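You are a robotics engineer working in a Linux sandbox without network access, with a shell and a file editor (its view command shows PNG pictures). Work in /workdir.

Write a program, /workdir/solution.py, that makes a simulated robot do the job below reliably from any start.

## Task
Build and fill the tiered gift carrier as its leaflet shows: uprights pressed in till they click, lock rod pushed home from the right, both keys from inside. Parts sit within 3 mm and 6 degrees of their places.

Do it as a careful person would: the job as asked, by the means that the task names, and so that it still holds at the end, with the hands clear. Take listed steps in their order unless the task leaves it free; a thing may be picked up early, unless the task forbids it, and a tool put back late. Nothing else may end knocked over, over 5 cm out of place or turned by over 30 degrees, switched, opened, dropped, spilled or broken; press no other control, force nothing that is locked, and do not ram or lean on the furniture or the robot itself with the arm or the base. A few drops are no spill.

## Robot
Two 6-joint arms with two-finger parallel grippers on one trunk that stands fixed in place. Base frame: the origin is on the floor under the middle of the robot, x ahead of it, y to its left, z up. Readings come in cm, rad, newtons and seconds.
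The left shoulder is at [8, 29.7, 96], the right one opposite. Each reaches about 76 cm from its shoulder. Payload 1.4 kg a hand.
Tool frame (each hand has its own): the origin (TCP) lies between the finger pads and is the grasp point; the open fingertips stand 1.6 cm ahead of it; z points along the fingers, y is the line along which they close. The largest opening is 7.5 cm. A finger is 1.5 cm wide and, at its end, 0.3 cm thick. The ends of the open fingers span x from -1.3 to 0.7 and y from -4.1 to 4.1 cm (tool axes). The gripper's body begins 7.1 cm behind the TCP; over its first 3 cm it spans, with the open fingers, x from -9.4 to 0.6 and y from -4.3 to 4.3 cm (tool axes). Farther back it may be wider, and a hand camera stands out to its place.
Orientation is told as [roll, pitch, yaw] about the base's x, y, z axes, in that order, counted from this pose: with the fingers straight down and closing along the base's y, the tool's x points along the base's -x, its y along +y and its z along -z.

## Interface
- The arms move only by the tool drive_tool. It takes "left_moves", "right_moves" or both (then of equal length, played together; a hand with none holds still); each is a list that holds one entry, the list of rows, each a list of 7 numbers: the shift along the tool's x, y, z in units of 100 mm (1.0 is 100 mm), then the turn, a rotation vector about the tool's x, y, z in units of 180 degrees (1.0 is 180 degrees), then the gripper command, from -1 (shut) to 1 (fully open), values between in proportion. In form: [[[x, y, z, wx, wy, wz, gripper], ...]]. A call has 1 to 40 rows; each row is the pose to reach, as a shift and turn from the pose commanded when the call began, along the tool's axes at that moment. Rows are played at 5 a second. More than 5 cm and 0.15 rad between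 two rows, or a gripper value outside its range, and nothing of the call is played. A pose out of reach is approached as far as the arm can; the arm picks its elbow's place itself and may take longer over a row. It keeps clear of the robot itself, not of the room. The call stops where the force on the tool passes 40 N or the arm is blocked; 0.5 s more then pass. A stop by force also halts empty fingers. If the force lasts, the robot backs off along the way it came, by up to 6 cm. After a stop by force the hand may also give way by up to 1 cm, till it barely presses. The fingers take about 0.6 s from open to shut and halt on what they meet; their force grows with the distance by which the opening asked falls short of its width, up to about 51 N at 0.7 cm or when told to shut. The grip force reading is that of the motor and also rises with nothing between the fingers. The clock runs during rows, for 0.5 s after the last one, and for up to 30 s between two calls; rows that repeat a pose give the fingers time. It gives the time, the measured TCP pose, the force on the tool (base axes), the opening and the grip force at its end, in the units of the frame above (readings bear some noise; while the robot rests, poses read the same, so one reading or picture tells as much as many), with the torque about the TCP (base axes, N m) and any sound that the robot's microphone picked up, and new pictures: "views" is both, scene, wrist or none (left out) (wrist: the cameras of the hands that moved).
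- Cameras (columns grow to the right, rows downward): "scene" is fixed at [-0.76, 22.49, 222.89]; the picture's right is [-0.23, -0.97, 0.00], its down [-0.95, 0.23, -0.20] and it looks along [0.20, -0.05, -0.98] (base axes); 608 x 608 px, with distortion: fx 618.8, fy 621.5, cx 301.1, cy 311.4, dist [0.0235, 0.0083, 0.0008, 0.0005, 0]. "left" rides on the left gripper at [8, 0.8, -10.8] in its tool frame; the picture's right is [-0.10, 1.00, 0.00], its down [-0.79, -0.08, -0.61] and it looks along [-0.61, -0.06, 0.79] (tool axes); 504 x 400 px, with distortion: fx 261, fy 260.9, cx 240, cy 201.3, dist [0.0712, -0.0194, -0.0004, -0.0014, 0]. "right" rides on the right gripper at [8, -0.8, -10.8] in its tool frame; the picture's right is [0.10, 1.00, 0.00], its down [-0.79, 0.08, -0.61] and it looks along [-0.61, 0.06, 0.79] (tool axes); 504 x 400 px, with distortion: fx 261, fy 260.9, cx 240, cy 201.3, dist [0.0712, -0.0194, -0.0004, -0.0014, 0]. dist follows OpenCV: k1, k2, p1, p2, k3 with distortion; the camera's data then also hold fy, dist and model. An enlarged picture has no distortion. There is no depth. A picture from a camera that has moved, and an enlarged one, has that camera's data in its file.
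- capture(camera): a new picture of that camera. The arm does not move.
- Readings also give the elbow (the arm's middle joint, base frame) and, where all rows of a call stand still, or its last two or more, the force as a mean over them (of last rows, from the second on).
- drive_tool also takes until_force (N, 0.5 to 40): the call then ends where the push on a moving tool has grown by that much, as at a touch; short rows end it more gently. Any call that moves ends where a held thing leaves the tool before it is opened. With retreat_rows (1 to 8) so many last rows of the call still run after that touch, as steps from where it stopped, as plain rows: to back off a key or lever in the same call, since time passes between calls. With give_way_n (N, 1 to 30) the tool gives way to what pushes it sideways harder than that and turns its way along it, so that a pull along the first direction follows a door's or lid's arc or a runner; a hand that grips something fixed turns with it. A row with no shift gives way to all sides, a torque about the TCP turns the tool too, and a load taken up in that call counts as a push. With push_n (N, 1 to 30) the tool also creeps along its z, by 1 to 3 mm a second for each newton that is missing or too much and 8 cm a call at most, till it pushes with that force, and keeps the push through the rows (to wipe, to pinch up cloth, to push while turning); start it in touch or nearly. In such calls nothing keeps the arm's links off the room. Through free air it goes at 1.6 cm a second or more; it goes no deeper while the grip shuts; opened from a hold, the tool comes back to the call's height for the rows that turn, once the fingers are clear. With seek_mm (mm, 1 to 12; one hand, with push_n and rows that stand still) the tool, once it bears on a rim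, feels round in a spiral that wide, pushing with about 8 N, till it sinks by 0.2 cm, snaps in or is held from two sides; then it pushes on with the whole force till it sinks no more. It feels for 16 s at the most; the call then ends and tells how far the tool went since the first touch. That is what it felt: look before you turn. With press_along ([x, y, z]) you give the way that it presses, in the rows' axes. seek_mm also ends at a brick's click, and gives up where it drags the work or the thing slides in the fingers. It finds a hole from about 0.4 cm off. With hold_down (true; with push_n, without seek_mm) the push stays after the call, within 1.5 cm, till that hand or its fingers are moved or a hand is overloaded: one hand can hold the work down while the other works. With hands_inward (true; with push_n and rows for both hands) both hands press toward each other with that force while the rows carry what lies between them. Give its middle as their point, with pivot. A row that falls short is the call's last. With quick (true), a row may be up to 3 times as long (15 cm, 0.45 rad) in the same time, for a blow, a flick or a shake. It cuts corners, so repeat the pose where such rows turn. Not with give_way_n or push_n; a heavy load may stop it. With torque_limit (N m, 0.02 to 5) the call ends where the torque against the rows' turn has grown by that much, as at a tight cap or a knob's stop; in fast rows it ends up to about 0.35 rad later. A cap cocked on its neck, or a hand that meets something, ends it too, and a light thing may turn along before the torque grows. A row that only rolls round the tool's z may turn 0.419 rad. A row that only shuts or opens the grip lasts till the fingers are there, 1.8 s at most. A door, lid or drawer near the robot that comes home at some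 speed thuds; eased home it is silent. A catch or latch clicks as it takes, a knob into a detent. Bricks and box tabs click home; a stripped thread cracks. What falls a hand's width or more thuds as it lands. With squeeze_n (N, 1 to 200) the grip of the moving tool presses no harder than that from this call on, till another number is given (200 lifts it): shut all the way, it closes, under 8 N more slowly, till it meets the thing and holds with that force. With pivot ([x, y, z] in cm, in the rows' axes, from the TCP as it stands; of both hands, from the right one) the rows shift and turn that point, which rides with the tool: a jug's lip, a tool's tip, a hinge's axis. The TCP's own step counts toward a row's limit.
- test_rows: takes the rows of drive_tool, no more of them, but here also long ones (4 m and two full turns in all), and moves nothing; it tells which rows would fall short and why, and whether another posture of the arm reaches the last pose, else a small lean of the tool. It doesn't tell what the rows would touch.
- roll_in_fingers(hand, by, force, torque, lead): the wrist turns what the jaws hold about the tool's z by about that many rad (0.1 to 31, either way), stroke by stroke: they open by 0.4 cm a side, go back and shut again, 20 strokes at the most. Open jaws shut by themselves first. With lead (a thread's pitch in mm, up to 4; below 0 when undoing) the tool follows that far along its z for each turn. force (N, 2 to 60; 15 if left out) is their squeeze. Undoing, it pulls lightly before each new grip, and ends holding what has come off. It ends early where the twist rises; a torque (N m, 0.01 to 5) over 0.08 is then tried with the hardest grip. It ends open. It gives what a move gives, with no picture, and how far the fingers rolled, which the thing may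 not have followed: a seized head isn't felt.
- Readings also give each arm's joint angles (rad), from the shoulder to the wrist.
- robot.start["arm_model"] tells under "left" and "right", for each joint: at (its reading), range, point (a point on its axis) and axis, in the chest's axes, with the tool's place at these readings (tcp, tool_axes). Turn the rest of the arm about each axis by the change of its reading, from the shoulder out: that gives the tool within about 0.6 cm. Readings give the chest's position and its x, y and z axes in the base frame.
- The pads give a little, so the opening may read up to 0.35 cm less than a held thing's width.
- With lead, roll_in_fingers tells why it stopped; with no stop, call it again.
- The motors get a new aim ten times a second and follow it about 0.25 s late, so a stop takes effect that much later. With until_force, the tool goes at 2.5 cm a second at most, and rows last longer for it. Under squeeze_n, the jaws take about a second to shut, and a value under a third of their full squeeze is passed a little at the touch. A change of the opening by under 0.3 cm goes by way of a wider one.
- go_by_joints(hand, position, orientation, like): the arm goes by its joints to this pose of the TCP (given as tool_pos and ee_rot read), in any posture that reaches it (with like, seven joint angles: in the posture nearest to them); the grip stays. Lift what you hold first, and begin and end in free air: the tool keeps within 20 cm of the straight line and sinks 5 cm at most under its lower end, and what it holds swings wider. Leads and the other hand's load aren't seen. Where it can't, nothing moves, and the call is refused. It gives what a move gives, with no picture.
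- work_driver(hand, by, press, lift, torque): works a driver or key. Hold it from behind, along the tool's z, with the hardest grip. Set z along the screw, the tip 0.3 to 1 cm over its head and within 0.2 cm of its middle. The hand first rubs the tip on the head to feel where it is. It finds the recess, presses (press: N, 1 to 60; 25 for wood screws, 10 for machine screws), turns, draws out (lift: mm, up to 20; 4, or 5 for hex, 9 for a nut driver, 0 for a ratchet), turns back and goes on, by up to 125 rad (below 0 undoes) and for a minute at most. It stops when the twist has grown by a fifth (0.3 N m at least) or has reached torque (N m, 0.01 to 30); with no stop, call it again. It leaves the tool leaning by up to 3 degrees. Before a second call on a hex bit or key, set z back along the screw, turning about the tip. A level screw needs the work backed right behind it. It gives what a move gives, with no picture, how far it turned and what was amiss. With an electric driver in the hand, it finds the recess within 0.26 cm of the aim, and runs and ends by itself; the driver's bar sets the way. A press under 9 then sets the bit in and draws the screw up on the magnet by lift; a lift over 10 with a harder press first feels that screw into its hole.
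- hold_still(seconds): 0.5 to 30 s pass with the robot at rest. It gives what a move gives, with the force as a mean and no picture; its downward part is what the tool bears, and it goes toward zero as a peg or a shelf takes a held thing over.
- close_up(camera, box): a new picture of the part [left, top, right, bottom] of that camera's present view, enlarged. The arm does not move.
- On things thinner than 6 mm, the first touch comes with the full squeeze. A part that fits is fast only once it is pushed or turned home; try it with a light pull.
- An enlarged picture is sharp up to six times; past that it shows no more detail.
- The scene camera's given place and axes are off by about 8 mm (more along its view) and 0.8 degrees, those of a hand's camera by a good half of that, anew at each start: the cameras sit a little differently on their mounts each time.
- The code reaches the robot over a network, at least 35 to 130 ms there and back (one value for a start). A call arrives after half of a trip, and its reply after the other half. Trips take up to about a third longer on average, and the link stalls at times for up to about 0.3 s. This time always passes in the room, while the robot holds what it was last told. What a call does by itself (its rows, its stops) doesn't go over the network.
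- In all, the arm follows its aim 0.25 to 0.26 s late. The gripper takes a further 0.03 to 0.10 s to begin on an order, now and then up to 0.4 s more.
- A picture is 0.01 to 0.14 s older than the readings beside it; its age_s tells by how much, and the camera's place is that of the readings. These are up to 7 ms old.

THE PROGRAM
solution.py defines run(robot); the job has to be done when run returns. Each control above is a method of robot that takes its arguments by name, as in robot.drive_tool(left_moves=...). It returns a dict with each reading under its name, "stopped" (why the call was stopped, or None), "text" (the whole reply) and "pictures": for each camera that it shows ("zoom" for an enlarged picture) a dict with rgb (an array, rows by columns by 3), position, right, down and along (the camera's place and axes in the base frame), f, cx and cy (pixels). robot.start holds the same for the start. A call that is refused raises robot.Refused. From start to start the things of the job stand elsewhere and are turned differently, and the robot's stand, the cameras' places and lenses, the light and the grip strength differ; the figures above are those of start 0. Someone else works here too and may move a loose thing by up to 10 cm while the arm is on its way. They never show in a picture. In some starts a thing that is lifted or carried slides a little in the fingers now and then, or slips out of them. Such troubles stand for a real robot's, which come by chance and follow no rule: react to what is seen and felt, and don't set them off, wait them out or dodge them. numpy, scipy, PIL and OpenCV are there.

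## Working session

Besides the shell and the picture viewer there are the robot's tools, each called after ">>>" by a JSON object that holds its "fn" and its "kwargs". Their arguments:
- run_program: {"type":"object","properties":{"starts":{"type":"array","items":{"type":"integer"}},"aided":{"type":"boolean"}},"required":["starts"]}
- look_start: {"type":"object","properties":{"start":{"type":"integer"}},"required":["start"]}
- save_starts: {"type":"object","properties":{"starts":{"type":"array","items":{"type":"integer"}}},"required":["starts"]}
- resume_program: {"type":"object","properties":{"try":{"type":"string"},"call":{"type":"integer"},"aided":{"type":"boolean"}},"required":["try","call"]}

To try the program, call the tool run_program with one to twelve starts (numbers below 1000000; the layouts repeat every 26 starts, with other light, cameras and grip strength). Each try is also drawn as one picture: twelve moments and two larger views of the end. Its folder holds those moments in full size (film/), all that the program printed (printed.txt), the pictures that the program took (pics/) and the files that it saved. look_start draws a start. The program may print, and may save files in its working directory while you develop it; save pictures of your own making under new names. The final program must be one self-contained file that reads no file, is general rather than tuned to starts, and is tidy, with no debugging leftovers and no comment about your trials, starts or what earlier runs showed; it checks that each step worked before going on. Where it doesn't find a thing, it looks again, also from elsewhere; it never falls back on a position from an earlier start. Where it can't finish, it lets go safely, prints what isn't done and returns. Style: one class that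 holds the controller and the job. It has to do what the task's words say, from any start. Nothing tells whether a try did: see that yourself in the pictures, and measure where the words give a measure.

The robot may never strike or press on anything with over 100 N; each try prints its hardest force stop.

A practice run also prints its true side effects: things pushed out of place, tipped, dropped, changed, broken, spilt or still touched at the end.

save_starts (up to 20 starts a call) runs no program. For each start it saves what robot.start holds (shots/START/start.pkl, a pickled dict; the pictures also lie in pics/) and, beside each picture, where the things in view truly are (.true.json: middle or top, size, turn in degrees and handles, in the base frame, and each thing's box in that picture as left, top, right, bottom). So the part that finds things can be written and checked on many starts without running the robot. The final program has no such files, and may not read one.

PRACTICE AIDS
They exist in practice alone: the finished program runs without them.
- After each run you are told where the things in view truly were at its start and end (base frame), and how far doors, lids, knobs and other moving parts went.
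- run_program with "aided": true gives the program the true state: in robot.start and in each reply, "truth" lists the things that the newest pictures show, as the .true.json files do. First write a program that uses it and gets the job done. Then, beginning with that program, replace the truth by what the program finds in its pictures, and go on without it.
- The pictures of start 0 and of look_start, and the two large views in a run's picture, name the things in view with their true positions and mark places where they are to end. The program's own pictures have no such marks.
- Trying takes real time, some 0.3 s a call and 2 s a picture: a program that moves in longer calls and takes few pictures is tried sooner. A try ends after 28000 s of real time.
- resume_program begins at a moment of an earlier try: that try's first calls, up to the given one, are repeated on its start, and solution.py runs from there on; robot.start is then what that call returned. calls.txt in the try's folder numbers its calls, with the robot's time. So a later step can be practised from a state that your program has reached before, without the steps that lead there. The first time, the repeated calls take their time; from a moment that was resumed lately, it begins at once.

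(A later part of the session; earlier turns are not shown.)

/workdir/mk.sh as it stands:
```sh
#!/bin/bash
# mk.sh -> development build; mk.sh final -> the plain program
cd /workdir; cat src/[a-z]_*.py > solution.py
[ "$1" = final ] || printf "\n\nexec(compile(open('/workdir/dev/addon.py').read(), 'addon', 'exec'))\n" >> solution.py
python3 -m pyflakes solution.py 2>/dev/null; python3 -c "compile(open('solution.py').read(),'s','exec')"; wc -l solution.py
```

>>> {"fn": "run_program", "kwargs": {"starts": [255,229,73,47,1061,1087], "aided": true}}

```text
start 255: the program ran to its end; ended at 193 s after 69 calls; force stops 0; side effects: none; picture: runs/051_start255/film.png
truly, at the start (base frame, cm): carrier base middle [55.0, 8.5, 75.2], turned -87.0 degrees; round-welled tray middle [53.5, 31.0, 76.2], turned -87.0 degrees; slotted tray middle [54.8, -14.5, 76.2], turned 116.0 degrees; little tea tin middle [42.8, 32.4, 75.3], turned -12.0 degrees; little tea tin middle [41.5, 40.5, 75.3], turned 139.0 degrees; little tea tin middle [41.6, 50.3, 75.3], turned 14.0 degrees; little tea tin middle [70.4, 54.0, 75.3], turned 175.0 degrees; wrapped tea finger middle [49.1, -29.4, 75.1], turned -108.0 degrees; wrapped tea finger middle [44.5, -38.6, 75.1], turned -45.0 degrees; wrapped tea finger middle [60.2, -37.0, 75.1], turned 172.0 degrees; carrier lid middle [68.4, 31.4, 75.7], turned -93.0 degrees; lock rod middle [68.5, -13.3, 74.5], turned -88.0 degrees; carrier handle bar middle [68.1, 10.2, 74.6], turned -81.0 degrees; brass handle key middle [40.8, -19.8, 74.8], turned 87.0 degrees; brass handle key middle [40.2, -28.9, 74.8], turned -64.0 degrees; carrier upright middle [42.0, 16.7, 74.6], turned -91.0 degrees
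truly, at the end (base frame, cm): carrier base middle [55.0, 8.5, 75.2], turned -87.0 degrees; round-welled tray middle [53.5, 31.0, 76.2], turned -87.0 degrees; slotted tray middle [54.8, -14.5, 76.2], turned 116.0 degrees; little tea tin middle [42.8, 32.4, 75.3], turned -12.0 degrees; little tea tin middle [41.5, 40.5, 75.3], turned 139.0 degrees; little tea tin middle [41.6, 50.3, 75.3], turned 14.0 degrees; little tea tin middle [70.4, 54.0, 75.3], turned 175.0 degrees; wrapped tea finger middle [49.1, -29.4, 75.1], turned -108.0 degrees; wrapped tea finger middle [44.5, -38.6, 75.1], turned -45.0 degrees; wrapped tea finger middle [60.2, -37.0, 75.1], turned 172.0 degrees; carrier lid middle [68.4, 31.4, 75.7], turned -93.0 degrees; lock rod middle [68.5, -13.3, 74.5], turned -88.0 degrees; carrier handle bar middle [53.1, 48.8, 74.6], turned -39.0 degrees; brass handle key middle [40.8, -19.8, 74.8], turned 87.0 degrees; brass handle key middle [40.2, -28.9, 74.8], turned -64.0 degrees; carrier upright middle [42.0, 16.7, 74.6], turned -91.0 degrees
done 0

start 229: the program ran to its end; ended at 218 s after 72 calls; force stops 0; side effects: none; picture: runs/051_start229/film.png
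truly, at the start (base frame, cm): carrier base middle [55.0, 8.5, 75.2], turned -87.0 degrees; round-welled tray middle [53.5, 31.0, 76.2], turned -87.0 degrees; slotted tray middle [54.8, -14.5, 76.2], turned 116.0 degrees; little tea tin middle [42.8, 32.4, 75.3], turned -12.0 degrees; little tea tin middle [41.5, 40.5, 75.3], turned 139.0 degrees; little tea tin middle [41.6, 50.3, 75.3], turned 14.0 degrees; little tea tin middle [70.5, 54.0, 75.3], turned 175.0 degrees; wrapped tea finger middle [49.1, -29.4, 75.1], turned -108.0 degrees; wrapped tea finger middle [44.5, -38.6, 75.1], turned -45.0 degrees; wrapped tea finger middle [60.2, -37.1, 75.1], turned 172.0 degrees; carrier lid middle [68.4, 31.4, 75.7], turned -93.0 degrees; lock rod middle [68.5, -13.3, 74.5], turned -88.0 degrees; carrier handle bar middle [68.1, 10.2, 74.6], turned -81.0 degrees; brass handle key middle [40.8, -19.8, 74.8], turned 87.0 degrees; brass handle key middle [40.2, -28.9, 74.8], turned -64.0 degrees; carrier upright middle [42.0, 16.7, 74.6], turned -91.0 degrees
truly, at the end (base frame, cm): carrier base middle [55.0, 8.5, 75.2], turned -87.0 degrees; round-welled tray middle [53.5, 31.0, 76.2], turned -87.0 degrees; slotted tray middle [54.8, -14.5, 76.2], turned 116.0 degrees; little tea tin middle [42.8, 32.4, 75.3], turned -12.0 degrees; little tea tin middle [41.5, 40.5, 75.3], turned 139.0 degrees; little tea tin middle [41.6, 50.3, 75.3], turned 14.0 degrees; little tea tin middle [70.5, 54.0, 75.3], turned 175.0 degrees; wrapped tea finger middle [49.1, -29.4, 75.1], turned -108.0 degrees; wrapped tea finger middle [44.5, -38.6, 75.1], turned -45.0 degrees; wrapped tea finger middle [60.2, -37.1, 75.1], turned 172.0 degrees; carrier lid middle [68.4, 31.4, 75.7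], turned -93.0 degrees; lock rod middle [68.5, -13.3, 74.5], turned -88.0 degrees; carrier handle bar middle [56.3, 46.7, 74.6], turned -18.0 degrees; brass handle key middle [40.8, -19.8, 74.8], turned 87.0 degrees; brass handle key middle [40.2, -28.9, 74.8], turned -64.0 degrees; carrier upright middle [42.0, 16.7, 74.6], turned -91.0 degrees
done 0

start 73: the program ran to its end; ended at 198 s after 72 calls; force stops 0; side effects: none; picture: runs/051_start73/film.png
truly, at the start (base frame, cm): carrier base middle [55.0, 8.5, 75.2], turned -87.0 degrees; round-welled tray middle [53.5, 31.0, 76.2], turned -87.0 degrees; slotted tray middle [54.8, -14.5, 76.2], turned 116.0 degrees; little tea tin middle [42.8, 32.4, 75.3], turned -12.0 degrees; little tea tin middle [41.5, 40.5, 75.3], turned 139.0 degrees; little tea tin middle [41.6, 50.3, 75.3], turned 14.0 degrees; little tea tin middle [70.5, 54.0, 75.3], turned 175.0 degrees; wrapped tea finger middle [49.1, -29.4, 75.1], turned -108.0 degrees; wrapped tea finger middle [44.5, -38.6, 75.1], turned -45.0 degrees; wrapped tea finger middle [60.2, -37.1, 75.1], turned 172.0 degrees; carrier lid middle [68.4, 31.4, 75.7], turned -93.0 degrees; lock rod middle [68.5, -13.3, 74.5], turned -88.0 degrees; carrier handle bar middle [68.1, 10.2, 74.6], turned -81.0 degrees; brass handle key middle [40.8, -19.8, 74.8], turned 87.0 degrees; brass handle key middle [40.2, -28.9, 74.8], turned -64.0 degrees; carrier upright middle [42.0, 16.7, 74.6], turned -91.0 degrees
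truly, at the end (base frame, cm): carrier base middle [55.0, 8.5, 75.2], turned -87.0 degrees; round-welled tray middle [53.5, 31.0, 76.2], turned -87.0 degrees; slotted tray middle [54.8, -14.5, 76.2], turned 116.0 degrees; little tea tin middle [42.8, 32.4, 75.3], turned -12.0 degrees; little tea tin middle [41.5, 40.5, 75.3], turned 139.0 degrees; little tea tin middle [41.6, 50.3, 75.3], turned 14.0 degrees; little tea tin middle [70.5, 54.0, 75.3], turned 175.0 degrees; wrapped tea finger middle [49.1, -29.4, 75.1], turned -108.0 degrees; wrapped tea finger middle [44.5, -38.6, 75.1], turned -45.0 degrees; wrapped tea finger middle [60.2, -37.1, 75.1], turned 172.0 degrees; carrier lid middle [68.4, 31.4, 75.7], turned -93.0 degrees; lock rod middle [68.5, -13.3, 74.5], turned -88.0 degrees; carrier handle bar middle [50.5, 50.0, 74.6], turned -34.0 degrees; brass handle key middle [40.8, -19.8, 74.8], turned 87.0 degrees; brass handle key middle [40.2, -28.9, 74.8], turned -64.0 degrees; carrier upright middle [42.0, 16.7, 74.6], turned -91.0 degrees
done 0

start 47: the program ran to its end; ended at 178 s after 63 calls; force stops 0; side effects: none; picture: runs/051_start47/film.png
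truly, at the start (base frame, cm): carrier base middle [55.0, 8.5, 75.2], turned -87.0 degrees; round-welled tray middle [53.5, 31.0, 76.2], turned -87.0 degrees; slotted tray middle [54.8, -14.5, 76.2], turned 116.0 degrees; little tea tin middle [42.8, 32.4, 75.3], turned -12.0 degrees; little tea tin middle [41.5, 40.5, 75.3], turned 139.0 degrees; little tea tin middle [41.6, 50.3, 75.3], turned 14.0 degrees; little tea tin middle [70.5, 54.0, 75.3], turned 175.0 degrees; wrapped tea finger middle [49.1, -29.4, 75.1], turned -108.0 degrees; wrapped tea finger middle [44.5, -38.6, 75.1], turned -45.0 degrees; wrapped tea finger middle [60.2, -37.1, 75.1], turned 172.0 degrees; carrier lid middle [68.4, 31.4, 75.7], turned -93.0 degrees; lock rod middle [68.5, -13.3, 74.5], turned -88.0 degrees; carrier handle bar middle [68.1, 10.2, 74.6], turned -81.0 degrees; brass handle key middle [40.8, -19.8, 74.8], turned 87.0 degrees; brass handle key middle [40.2, -28.9, 74.8], turned -64.0 degrees; carrier upright middle [42.0, 16.7, 74.6], turned -91.0 degrees
truly, at the end (base frame, cm): carrier base middle [55.0, 8.5, 75.2], turned -87.0 degrees; round-welled tray middle [53.5, 31.0, 76.2], turned -87.0 degrees; slotted tray middle [54.8, -14.5, 76.2], turned 116.0 degrees; little tea tin middle [42.8, 32.4, 75.3], turned -12.0 degrees; little tea tin middle [41.5, 40.5, 75.3], turned 139.0 degrees; little tea tin middle [41.6, 50.3, 75.3], turned 14.0 degrees; little tea tin middle [70.5, 54.0, 75.3], turned 175.0 degrees; wrapped tea finger middle [49.1, -29.4, 75.1], turned -108.0 degrees; wrapped tea finger middle [44.5, -38.6, 75.1], turned -45.0 degrees; wrapped tea finger middle [60.2, -37.1, 75.1], turned 172.0 degrees; carrier lid middle [68.4, 31.4, 75.7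], turned -93.0 degrees; lock rod middle [68.5, -13.3, 74.5], turned -88.0 degrees; carrier handle bar middle [51.3, 50.6, 74.6], turned -34.0 degrees; brass handle key middle [40.8, -19.8, 74.8], turned 87.0 degrees; brass handle key middle [40.2, -28.9, 74.8], turned -64.0 degrees; carrier upright middle [42.0, 16.7, 74.6], turned -91.0 degrees
done 0

start 1061: the program ran to its end; ended at 175 s after 63 calls; force stops 0; side effects: none; picture: runs/051_start1061/film.png
truly, at the start (base frame, cm): carrier base middle [55.0, 8.5, 75.2], turned -87.0 degrees; round-welled tray middle [53.5, 31.0, 76.2], turned -87.0 degrees; slotted tray middle [54.8, -14.5, 76.2], turned 116.0 degrees; little tea tin middle [42.8, 32.4, 75.3], turned -12.0 degrees; little tea tin middle [41.5, 40.5, 75.3], turned 139.0 degrees; little tea tin middle [41.6, 50.3, 75.3], turned 14.0 degrees; little tea tin middle [70.4, 54.0, 75.3], turned 175.0 degrees; wrapped tea finger middle [49.1, -29.4, 75.1], turned -108.0 degrees; wrapped tea finger middle [44.5, -38.6, 75.1], turned -45.0 degrees; wrapped tea finger middle [60.2, -37.0, 75.1], turned 172.0 degrees; carrier lid middle [68.4, 31.4, 75.7], turned -93.0 degrees; lock rod middle [68.5, -13.3, 74.5], turned -88.0 degrees; carrier handle bar middle [68.1, 10.2, 74.6], turned -81.0 degrees; brass handle key middle [40.8, -19.8, 74.8], turned 87.0 degrees; brass handle key middle [40.2, -28.9, 74.8], turned -64.0 degrees; carrier upright middle [42.0, 16.7, 74.6], turned -91.0 degrees
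truly, at the end (base frame, cm): carrier base middle [55.0, 8.5, 75.2], turned -87.0 degrees; round-welled tray middle [53.5, 31.0, 76.2], turned -87.0 degrees; slotted tray middle [54.8, -14.5, 76.2], turned 116.0 degrees; little tea tin middle [42.8, 32.4, 75.3], turned -12.0 degrees; little tea tin middle [41.5, 40.5, 75.3], turned 139.0 degrees; little tea tin middle [41.6, 50.3, 75.3], turned 14.0 degrees; little tea tin middle [70.4, 54.0, 75.3], turned 175.0 degrees; wrapped tea finger middle [49.1, -29.4, 75.1], turned -108.0 degrees; wrapped tea finger middle [44.5, -38.6, 75.1], turned -45.0 degrees; wrapped tea finger middle [60.2, -37.0, 75.1], turned 172.0 degrees; carrier lid middle [68.4, 31.4, 75.7], turned -93.0 degrees; lock rod middle [68.5, -13.3, 74.5], turned -88.0 degrees; carrier handle bar middle [51.1, 50.5, 74.6], turned -35.0 degrees; brass handle key middle [40.8, -19.8, 74.8], turned 87.0 degrees; brass handle key middle [40.2, -28.9, 74.8], turned -64.0 degrees; carrier upright middle [42.0, 16.7, 74.6], turned -91.0 degrees
done 0

start 1087: the program ran to its end; ended at 202 s after 74 calls; force stops 0; side effects: none; picture: runs/051_start1087/film.png
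truly, at the start (base frame, cm): carrier base middle [55.0, 8.5, 75.2], turned -87.0 degrees; round-welled tray middle [53.5, 31.0, 76.2], turned -87.0 degrees; slotted tray middle [54.8, -14.5, 76.2], turned 116.0 degrees; little tea tin middle [42.8, 32.4, 75.3], turned -12.0 degrees; little tea tin middle [41.5, 40.5, 75.3], turned 139.0 degrees; little tea tin middle [41.6, 50.3, 75.3], turned 14.0 degrees; little tea tin middle [70.4, 54.0, 75.3], turned 175.0 degrees; wrapped tea finger middle [49.1, -29.4, 75.1], turned -108.0 degrees; wrapped tea finger middle [44.5, -38.6, 75.1], turned -45.0 degrees; wrapped tea finger middle [60.2, -37.0, 75.1], turned 172.0 degrees; carrier lid middle [68.4, 31.4, 75.7], turned -93.0 degrees; lock rod middle [68.5, -13.3, 74.5], turned -88.0 degrees; carrier handle bar middle [68.1, 10.2, 74.6], turned -81.0 degrees; brass handle key middle [40.8, -19.8, 74.8], turned 87.0 degrees; brass handle key middle [40.2, -28.9, 74.8], turned -64.0 degrees; carrier upright middle [42.0, 16.7, 74.6], turned -91.0 degrees
truly, at the end (base frame, cm): carrier base middle [55.0, 8.5, 75.2], turned -87.0 degrees; round-welled tray middle [53.5, 31.0, 76.2], turned -87.0 degrees; slotted tray middle [54.8, -14.5, 76.2], turned 116.0 degrees; little tea tin middle [42.8, 32.4, 75.3], turned -12.0 degrees; little tea tin middle [41.5, 40.5, 75.3], turned 139.0 degrees; little tea tin middle [41.6, 50.3, 75.3], turned 14.0 degrees; little tea tin middle [70.4, 54.0, 75.3], turned 175.0 degrees; wrapped tea finger middle [49.1, -29.4, 75.1], turned -108.0 degrees; wrapped tea finger middle [44.5, -38.6, 75.1], turned -45.0 degrees; wrapped tea finger middle [60.2, -37.0, 75.1], turned 172.0 degrees; carrier lid middle [68.4, 31.4, 75.7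], turned -93.0 degrees; lock rod middle [68.5, -13.3, 74.5], turned -88.0 degrees; carrier handle bar middle [52.9, 51.4, 74.6], turned -29.0 degrees; brass handle key middle [40.8, -19.8, 74.8], turned 87.0 degrees; brass handle key middle [40.2, -28.9, 74.8], turned -64.0 degrees; carrier upright middle [42.0, 16.7, 74.6], turned -91.0 degrees
done 0
```

```bash
cd /workdir && for s in 255 229 73 47 1061 1087; do L=runs/051_start$s/log.txt; echo == $s $(grep -c "Traceback" $L); grep -E "^[a-z].*: " $L; sed -n '/>take bar/,/>set_down/p' $L | grep -E "mv l [1-4] " | cut -c1-130 | head -9; done; ./mk.sh final; awk 'length>120' solution.py | wc -l; grep -cE "open\(|exec\(" solution.py; cp solution.py tmp/final_v5.py; rm -rf tmp/src_v18; cp -r src tmp/src_v18
```

```text
== 255 0
  39  142.7  233       mv l 1 cmd [0.00 0.00 0.00] got [-0.08 -0.05 0.03] lead [0.04 -0.10 0.06] F [-0.6  0.1  0.1] op 2.30/2.33  
  46  156.8  256     mv l 4 cmd [1.61 0.08 -2.67] got [1.49 -0.19 -2.94] lead [0.02 -0.01 -0.04] F [-3.7  1.2 -0.2] op 2.30/2.33  
  48  158.9  260     mv l 1 cmd [0.06 0.41 0.21] got [0.02 0.26 0.07] lead [0.06 0.14 0.09] F [ 3.8 -1.4 -0.8] op 2.30/2.33   
  49  159.8  261     mv l 2 cmd [0.91 0.29 -1.08] got [1.02 0.43 -0.57] lead [-0.06 0.00 -0.41] F [-2.8  0.9  0.6] op 2.30/2.33   
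  50  160.6  262     mv l 1 cmd [0.18 -0.11 -0.91] got [0.38 -0.07 -0.81] lead [-0.26 -0.03 -0.52] F [ 3.1 -0.4  0.4] op 2.30/2.33
  51  161.4  263     mv l 1 cmd [-0.20 -0.05 -0.10] got [0.03 0.01 -0.01] lead [-0.49 -0.09 -0.61] F [ 3.8 -1.4  1.1] op 2.30/2.33
  52  162.2  264     mv l 1 cmd [-0.23 -0.06 -0.09] got [-0.09 -0.14 -0.08] lead [-0.63 -0.01 -0.62] F [ 0.7 -0.1  1.9] op 2.30/2.
  53  162.9  265     mv l 1 cmd [-0.14 0.08 -0.00] got [-0.27 0.11 0.02] lead [-0.50 -0.05 -0.64] F [-1.6 -0.7 -0.1] op 2.30/2.33 
  54  163.7  266     mv l 1 cmd [0.14 -0.04 -0.04] got [0.08 -0.06 0.00] lead [-0.44 -0.03 -0.68] F [-0.5  0.3  3. ] op 2.30/2.33 
== 229 0
  44  165.3  265       mv l 1 cmd [0.00 0.00 0.00] got [-0.08 -0.02 -0.01] lead [0.01 -0.18 0.06] F [-0.2  1.2 -0.5] op 2.32/2.33 
  51  183.1  292     mv l 4 cmd [1.79 0.16 -2.53] got [1.70 -0.02 -2.48] lead [0.24 0.09 -0.23] F [-1.1  0.4  0.3] op 2.32/2.33   
  53  185.2  296     mv l 1 cmd [0.07 0.38 0.01] got [0.11 0.30 0.01] lead [0.20 0.16 -0.23] F [-0.5  0.2  1.2] op 2.32/2.33   
  54  186.2  297     mv l 2 cmd [0.82 0.22 -1.21] got [1.28 0.16 -0.93] lead [-0.25 0.22 -0.50] F [-2.7  0.2  0.4] op 2.32/2.33   
  55  187.1  298     mv l 1 cmd [-0.17 0.09 -0.68] got [0.10 0.09 -0.18] lead [-0.52 0.22 -1.01] F [-1.1  0.7  1.5] op 2.32/2.33  
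  56  187.9  299     mv l 1 cmd [-0.28 -0.00 -0.50] got [0.14 -0.01 -0.19] lead [-0.95 0.23 -1.32] F [0.  0.3 1.1] op 2.32/2.33   
  57  188.7  300     mv l 1 cmd [-0.42 0.01 -0.31] got [0.02 -0.09 -0.02] lead [-1.38 0.32 -1.61] F [1.7 0.5 2.4] op 2.32/2.33   
  58  190.2  302   mv l 1 cmd [0.00 0.00 0.00] got [-0.09 0.09 -0.13] lead [-1.29 0.23 -1.48] F [ 1.5 -0.3  1.4] op 1.25/0.00 sque
  59  191.7  304   mv l 4 cmd [0.01 -0.00 3.00] got [-1.50 0.26 0.62] lead [0.21 -0.03 0.91] F [-0.9  0.  -1.3] op 1.25/0.00   
== 73 0
  39  144.1  218       mv l 1 cmd [0.00 0.00 0.00] got [0.01 -0.04 0.01] lead [-0.14 -0.09 0.11] F [ 0.1  0.5 -0.1] op 2.38/2.33  
  46  160.6  243     mv l 4 cmd [1.87 0.07 -2.42] got [2.07 -0.11 -2.19] lead [0.00 -0.02 -0.26] F [-1.3  0.9 -0.2] op 2.38/2.33  
  48  162.6  247     mv l 1 cmd [-0.27 0.43 -0.19] got [-0.35 0.21 -0.57] lead [0.08 0.20 0.13] F [ 3.2 -1.2 -1.1] op 2.38/2.33   
  49  163.4  248     mv l 1 cmd [0.08 0.21 0.38] got [0.01 0.32 -0.02] lead [0.15 0.08 0.53] F [-3.7 -0.3 -0.1] op 2.38/2.33   
  50  164.2  248     mv l 1 cmd [0.07 -0.11 0.40] got [0.13 0.03 0.31] lead [0.09 -0.06 0.62] F [-0.5 -0.5  0.4] op 2.38/2.33   
  51  165.4  249     mv l 2 cmd [0.81 -0.00 -1.12] got [1.04 -0.29 -0.01] lead [-0.15 0.23 -0.49] F [-3.4  0.7  0.7] op 2.38/2.33 
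  52  166.2  250     mv l 1 cmd [0.05 0.32 -1.51] got [0.14 0.50 -1.32] lead [-0.24 0.05 -0.68] F [-1.1  0.6  1.3] op 2.38/2.33   
  53  167.0  251     mv l 1 cmd [-0.08 -0.19 -0.20] got [0.02 -0.23 -0.04] lead [-0.33 0.09 -0.84] F [ 1.6 -0.1  0.6] op 2.38/2.33
  54  167.8  252     mv l 1 cmd [-0.10 0.04 -0.16] got [0.03 0.05 -0.11] lead [-0.46 0.07 -0.89] F [-0.2  0.   0.5] op 2.38/2.33  
== 47 0
  34  129.4  214       mv l 1 cmd [0.00 0.00 0.00] got [0.01 -0.10 0.02] lead [-0.00 -0.07 0.03] F [ 0.4  0.4 -0.7] op 2.38/2.33  
  41  144.4  238     mv l 4 cmd [1.60 0.30 -2.89] got [1.62 0.04 -3.08] lead [0.06 0.14 -0.19] F [-2.2  0.6  0.3] op 2.38/2.33   
  43  146.4  242     mv l 1 cmd [-0.02 0.54 0.22] got [0.10 0.64 0.06] lead [-0.06 0.04 -0.03] F [ 0.   0.3 -0.5] op 2.38/2.33   
  44  147.4  243     mv l 2 cmd [0.75 0.04 -1.05] got [0.79 0.00 -0.73] lead [-0.11 0.07 -0.35] F [-1.6  1.   0.1] op 2.38/2.33   
  45  148.1  244     mv l 1 cmd [0.25 0.07 -0.72] got [0.23 0.07 -0.58] lead [-0.09 0.07 -0.49] F [-1.   0.2  0.6] op 2.38/2.33   
  46  148.9  245     mv l 1 cmd [0.02 -0.01 -0.14] got [0.10 0.01 -0.08] lead [-0.17 0.05 -0.56] F [-1.5  0.3 -0.4] op 2.38/2.33  
  47  150.1  247   mv l 1 cmd [0.00 0.00 0.00] got [0.09 -0.02 -0.08] lead [-0.26 0.07 -0.48] F [-1.1  0.   0.8] op 1.25/0.00 sque
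  48  151.5  248   mv l 4 cmd [0.01 0.00 3.00] got [-0.97 0.15 1.18] lead [0.72 -0.08 1.35] F [ 0.1  0.6 -1.9] op 1.25/0.00   
== 1061 0
  32  124.8  195       mv l 1 cmd [0.00 0.00 0.00] got [-0.07 -0.04 -0.01] lead [-0.14 -0.11 0.12] F [-0.6  0.8 -0.7] op 2.38/2.33
  39  139.6  216     mv l 4 cmd [1.64 0.09 -2.90] got [1.71 -0.42 -3.04] lead [-0.05 0.15 -0.24] F [-0.6  0.8  0.4] op 2.38/2.33  
  41  141.5  219     mv l 1 cmd [-0.08 0.46 0.10] got [-0.16 0.51 -0.13] lead [0.03 0.09 -0.01] F [-3.4  1.1  0.2] op 2.38/2.33   
  42  142.3  220     mv l 1 cmd [0.08 -0.05 0.23] got [0.11 -0.11 0.05] lead [0.00 0.15 0.18] F [ 1.4  0.  -0.9] op 2.38/2.33   
  43  143.3  220     mv l 2 cmd [0.84 0.20 -1.02] got [1.12 0.28 -0.33] lead [-0.27 0.07 -0.51] F [-0.9  0.3 -0.2] op 2.38/2.33   
  44  144.1  221     mv l 1 cmd [0.01 -0.03 -1.09] got [0.11 -0.05 -1.06] lead [-0.38 0.09 -0.54] F [-2.1  0.3  0. ] op 2.38/2.33 
  45  145.0  222   mv l 1 cmd [0.00 0.00 0.00] got [0.05 0.03 0.05] lead [-0.43 0.06 -0.59] F [-0.4  0.2 -0.4] op 1.24/0.00 squeez
  46  146.4  224   mv l 4 cmd [-0.00 0.00 3.01] got [-1.01 -0.05 1.16] lead [0.58 0.11 1.26] F [-1.5  1.1 -1.2] op 1.24/0.00   
== 1087 0
  40  149.2  253       mv l 1 cmd [0.00 0.00 0.00] got [-0.08 -0.07 0.01] lead [-0.03 -0.11 0.06] F [-0.8  0.3 -0.4] op 2.32/2.33 
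  47  165.4  279     mv l 4 cmd [1.72 0.12 -2.78] got [1.83 -0.13 -2.91] lead [-0.12 0.14 -0.24] F [-4.  -0.1  0.6] op 2.32/2.33  
  49  167.3  282     mv l 1 cmd [-0.20 0.49 0.09] got [-0.17 0.47 -0.21] lead [-0.15 0.16 0.06] F [ 3.7 -1.2 -0.6] op 2.32/2.33   
  50  168.2  283     mv l 2 cmd [0.84 0.16 -0.91] got [0.87 0.23 -0.43] lead [-0.18 0.08 -0.42] F [-1.5  0.6  0.4] op 2.32/2.33   
  51  169.0  284     mv l 1 cmd [0.26 -0.05 -0.88] got [0.25 -0.07 -0.65] lead [-0.17 0.11 -0.65] F [-1.3  0.9  0.1] op 2.32/2.33 
  52  169.8  285     mv l 1 cmd [0.02 0.02 -0.23] got [0.12 -0.01 -0.12] lead [-0.28 0.13 -0.76] F [-0.9  0.4  0.9] op 2.32/2.33  
  53  170.6  286     mv l 1 cmd [-0.11 0.02 -0.11] got [0.05 0.03 0.00] lead [-0.43 0.13 -0.87] F [ 2.5 -0.7  0.7] op 2.32/2.33   
  54  171.4  287     mv l 1 cmd [-0.15 -0.00 -0.11] got [0.03 -0.03 -0.07] lead [-0.62 0.15 -0.91] F [ 0.9 -0.3  1.5] op 2.32/2.33
  55  172.2  288     mv l 1 cmd [-0.19 0.03 -0.04] got [-0.09 0.00 -0.06] lead [-0.72 0.18 -0.89] F [-0.2 -0.5  0.9] op 2.32/2.33 
2337 solution.py
0
0
```

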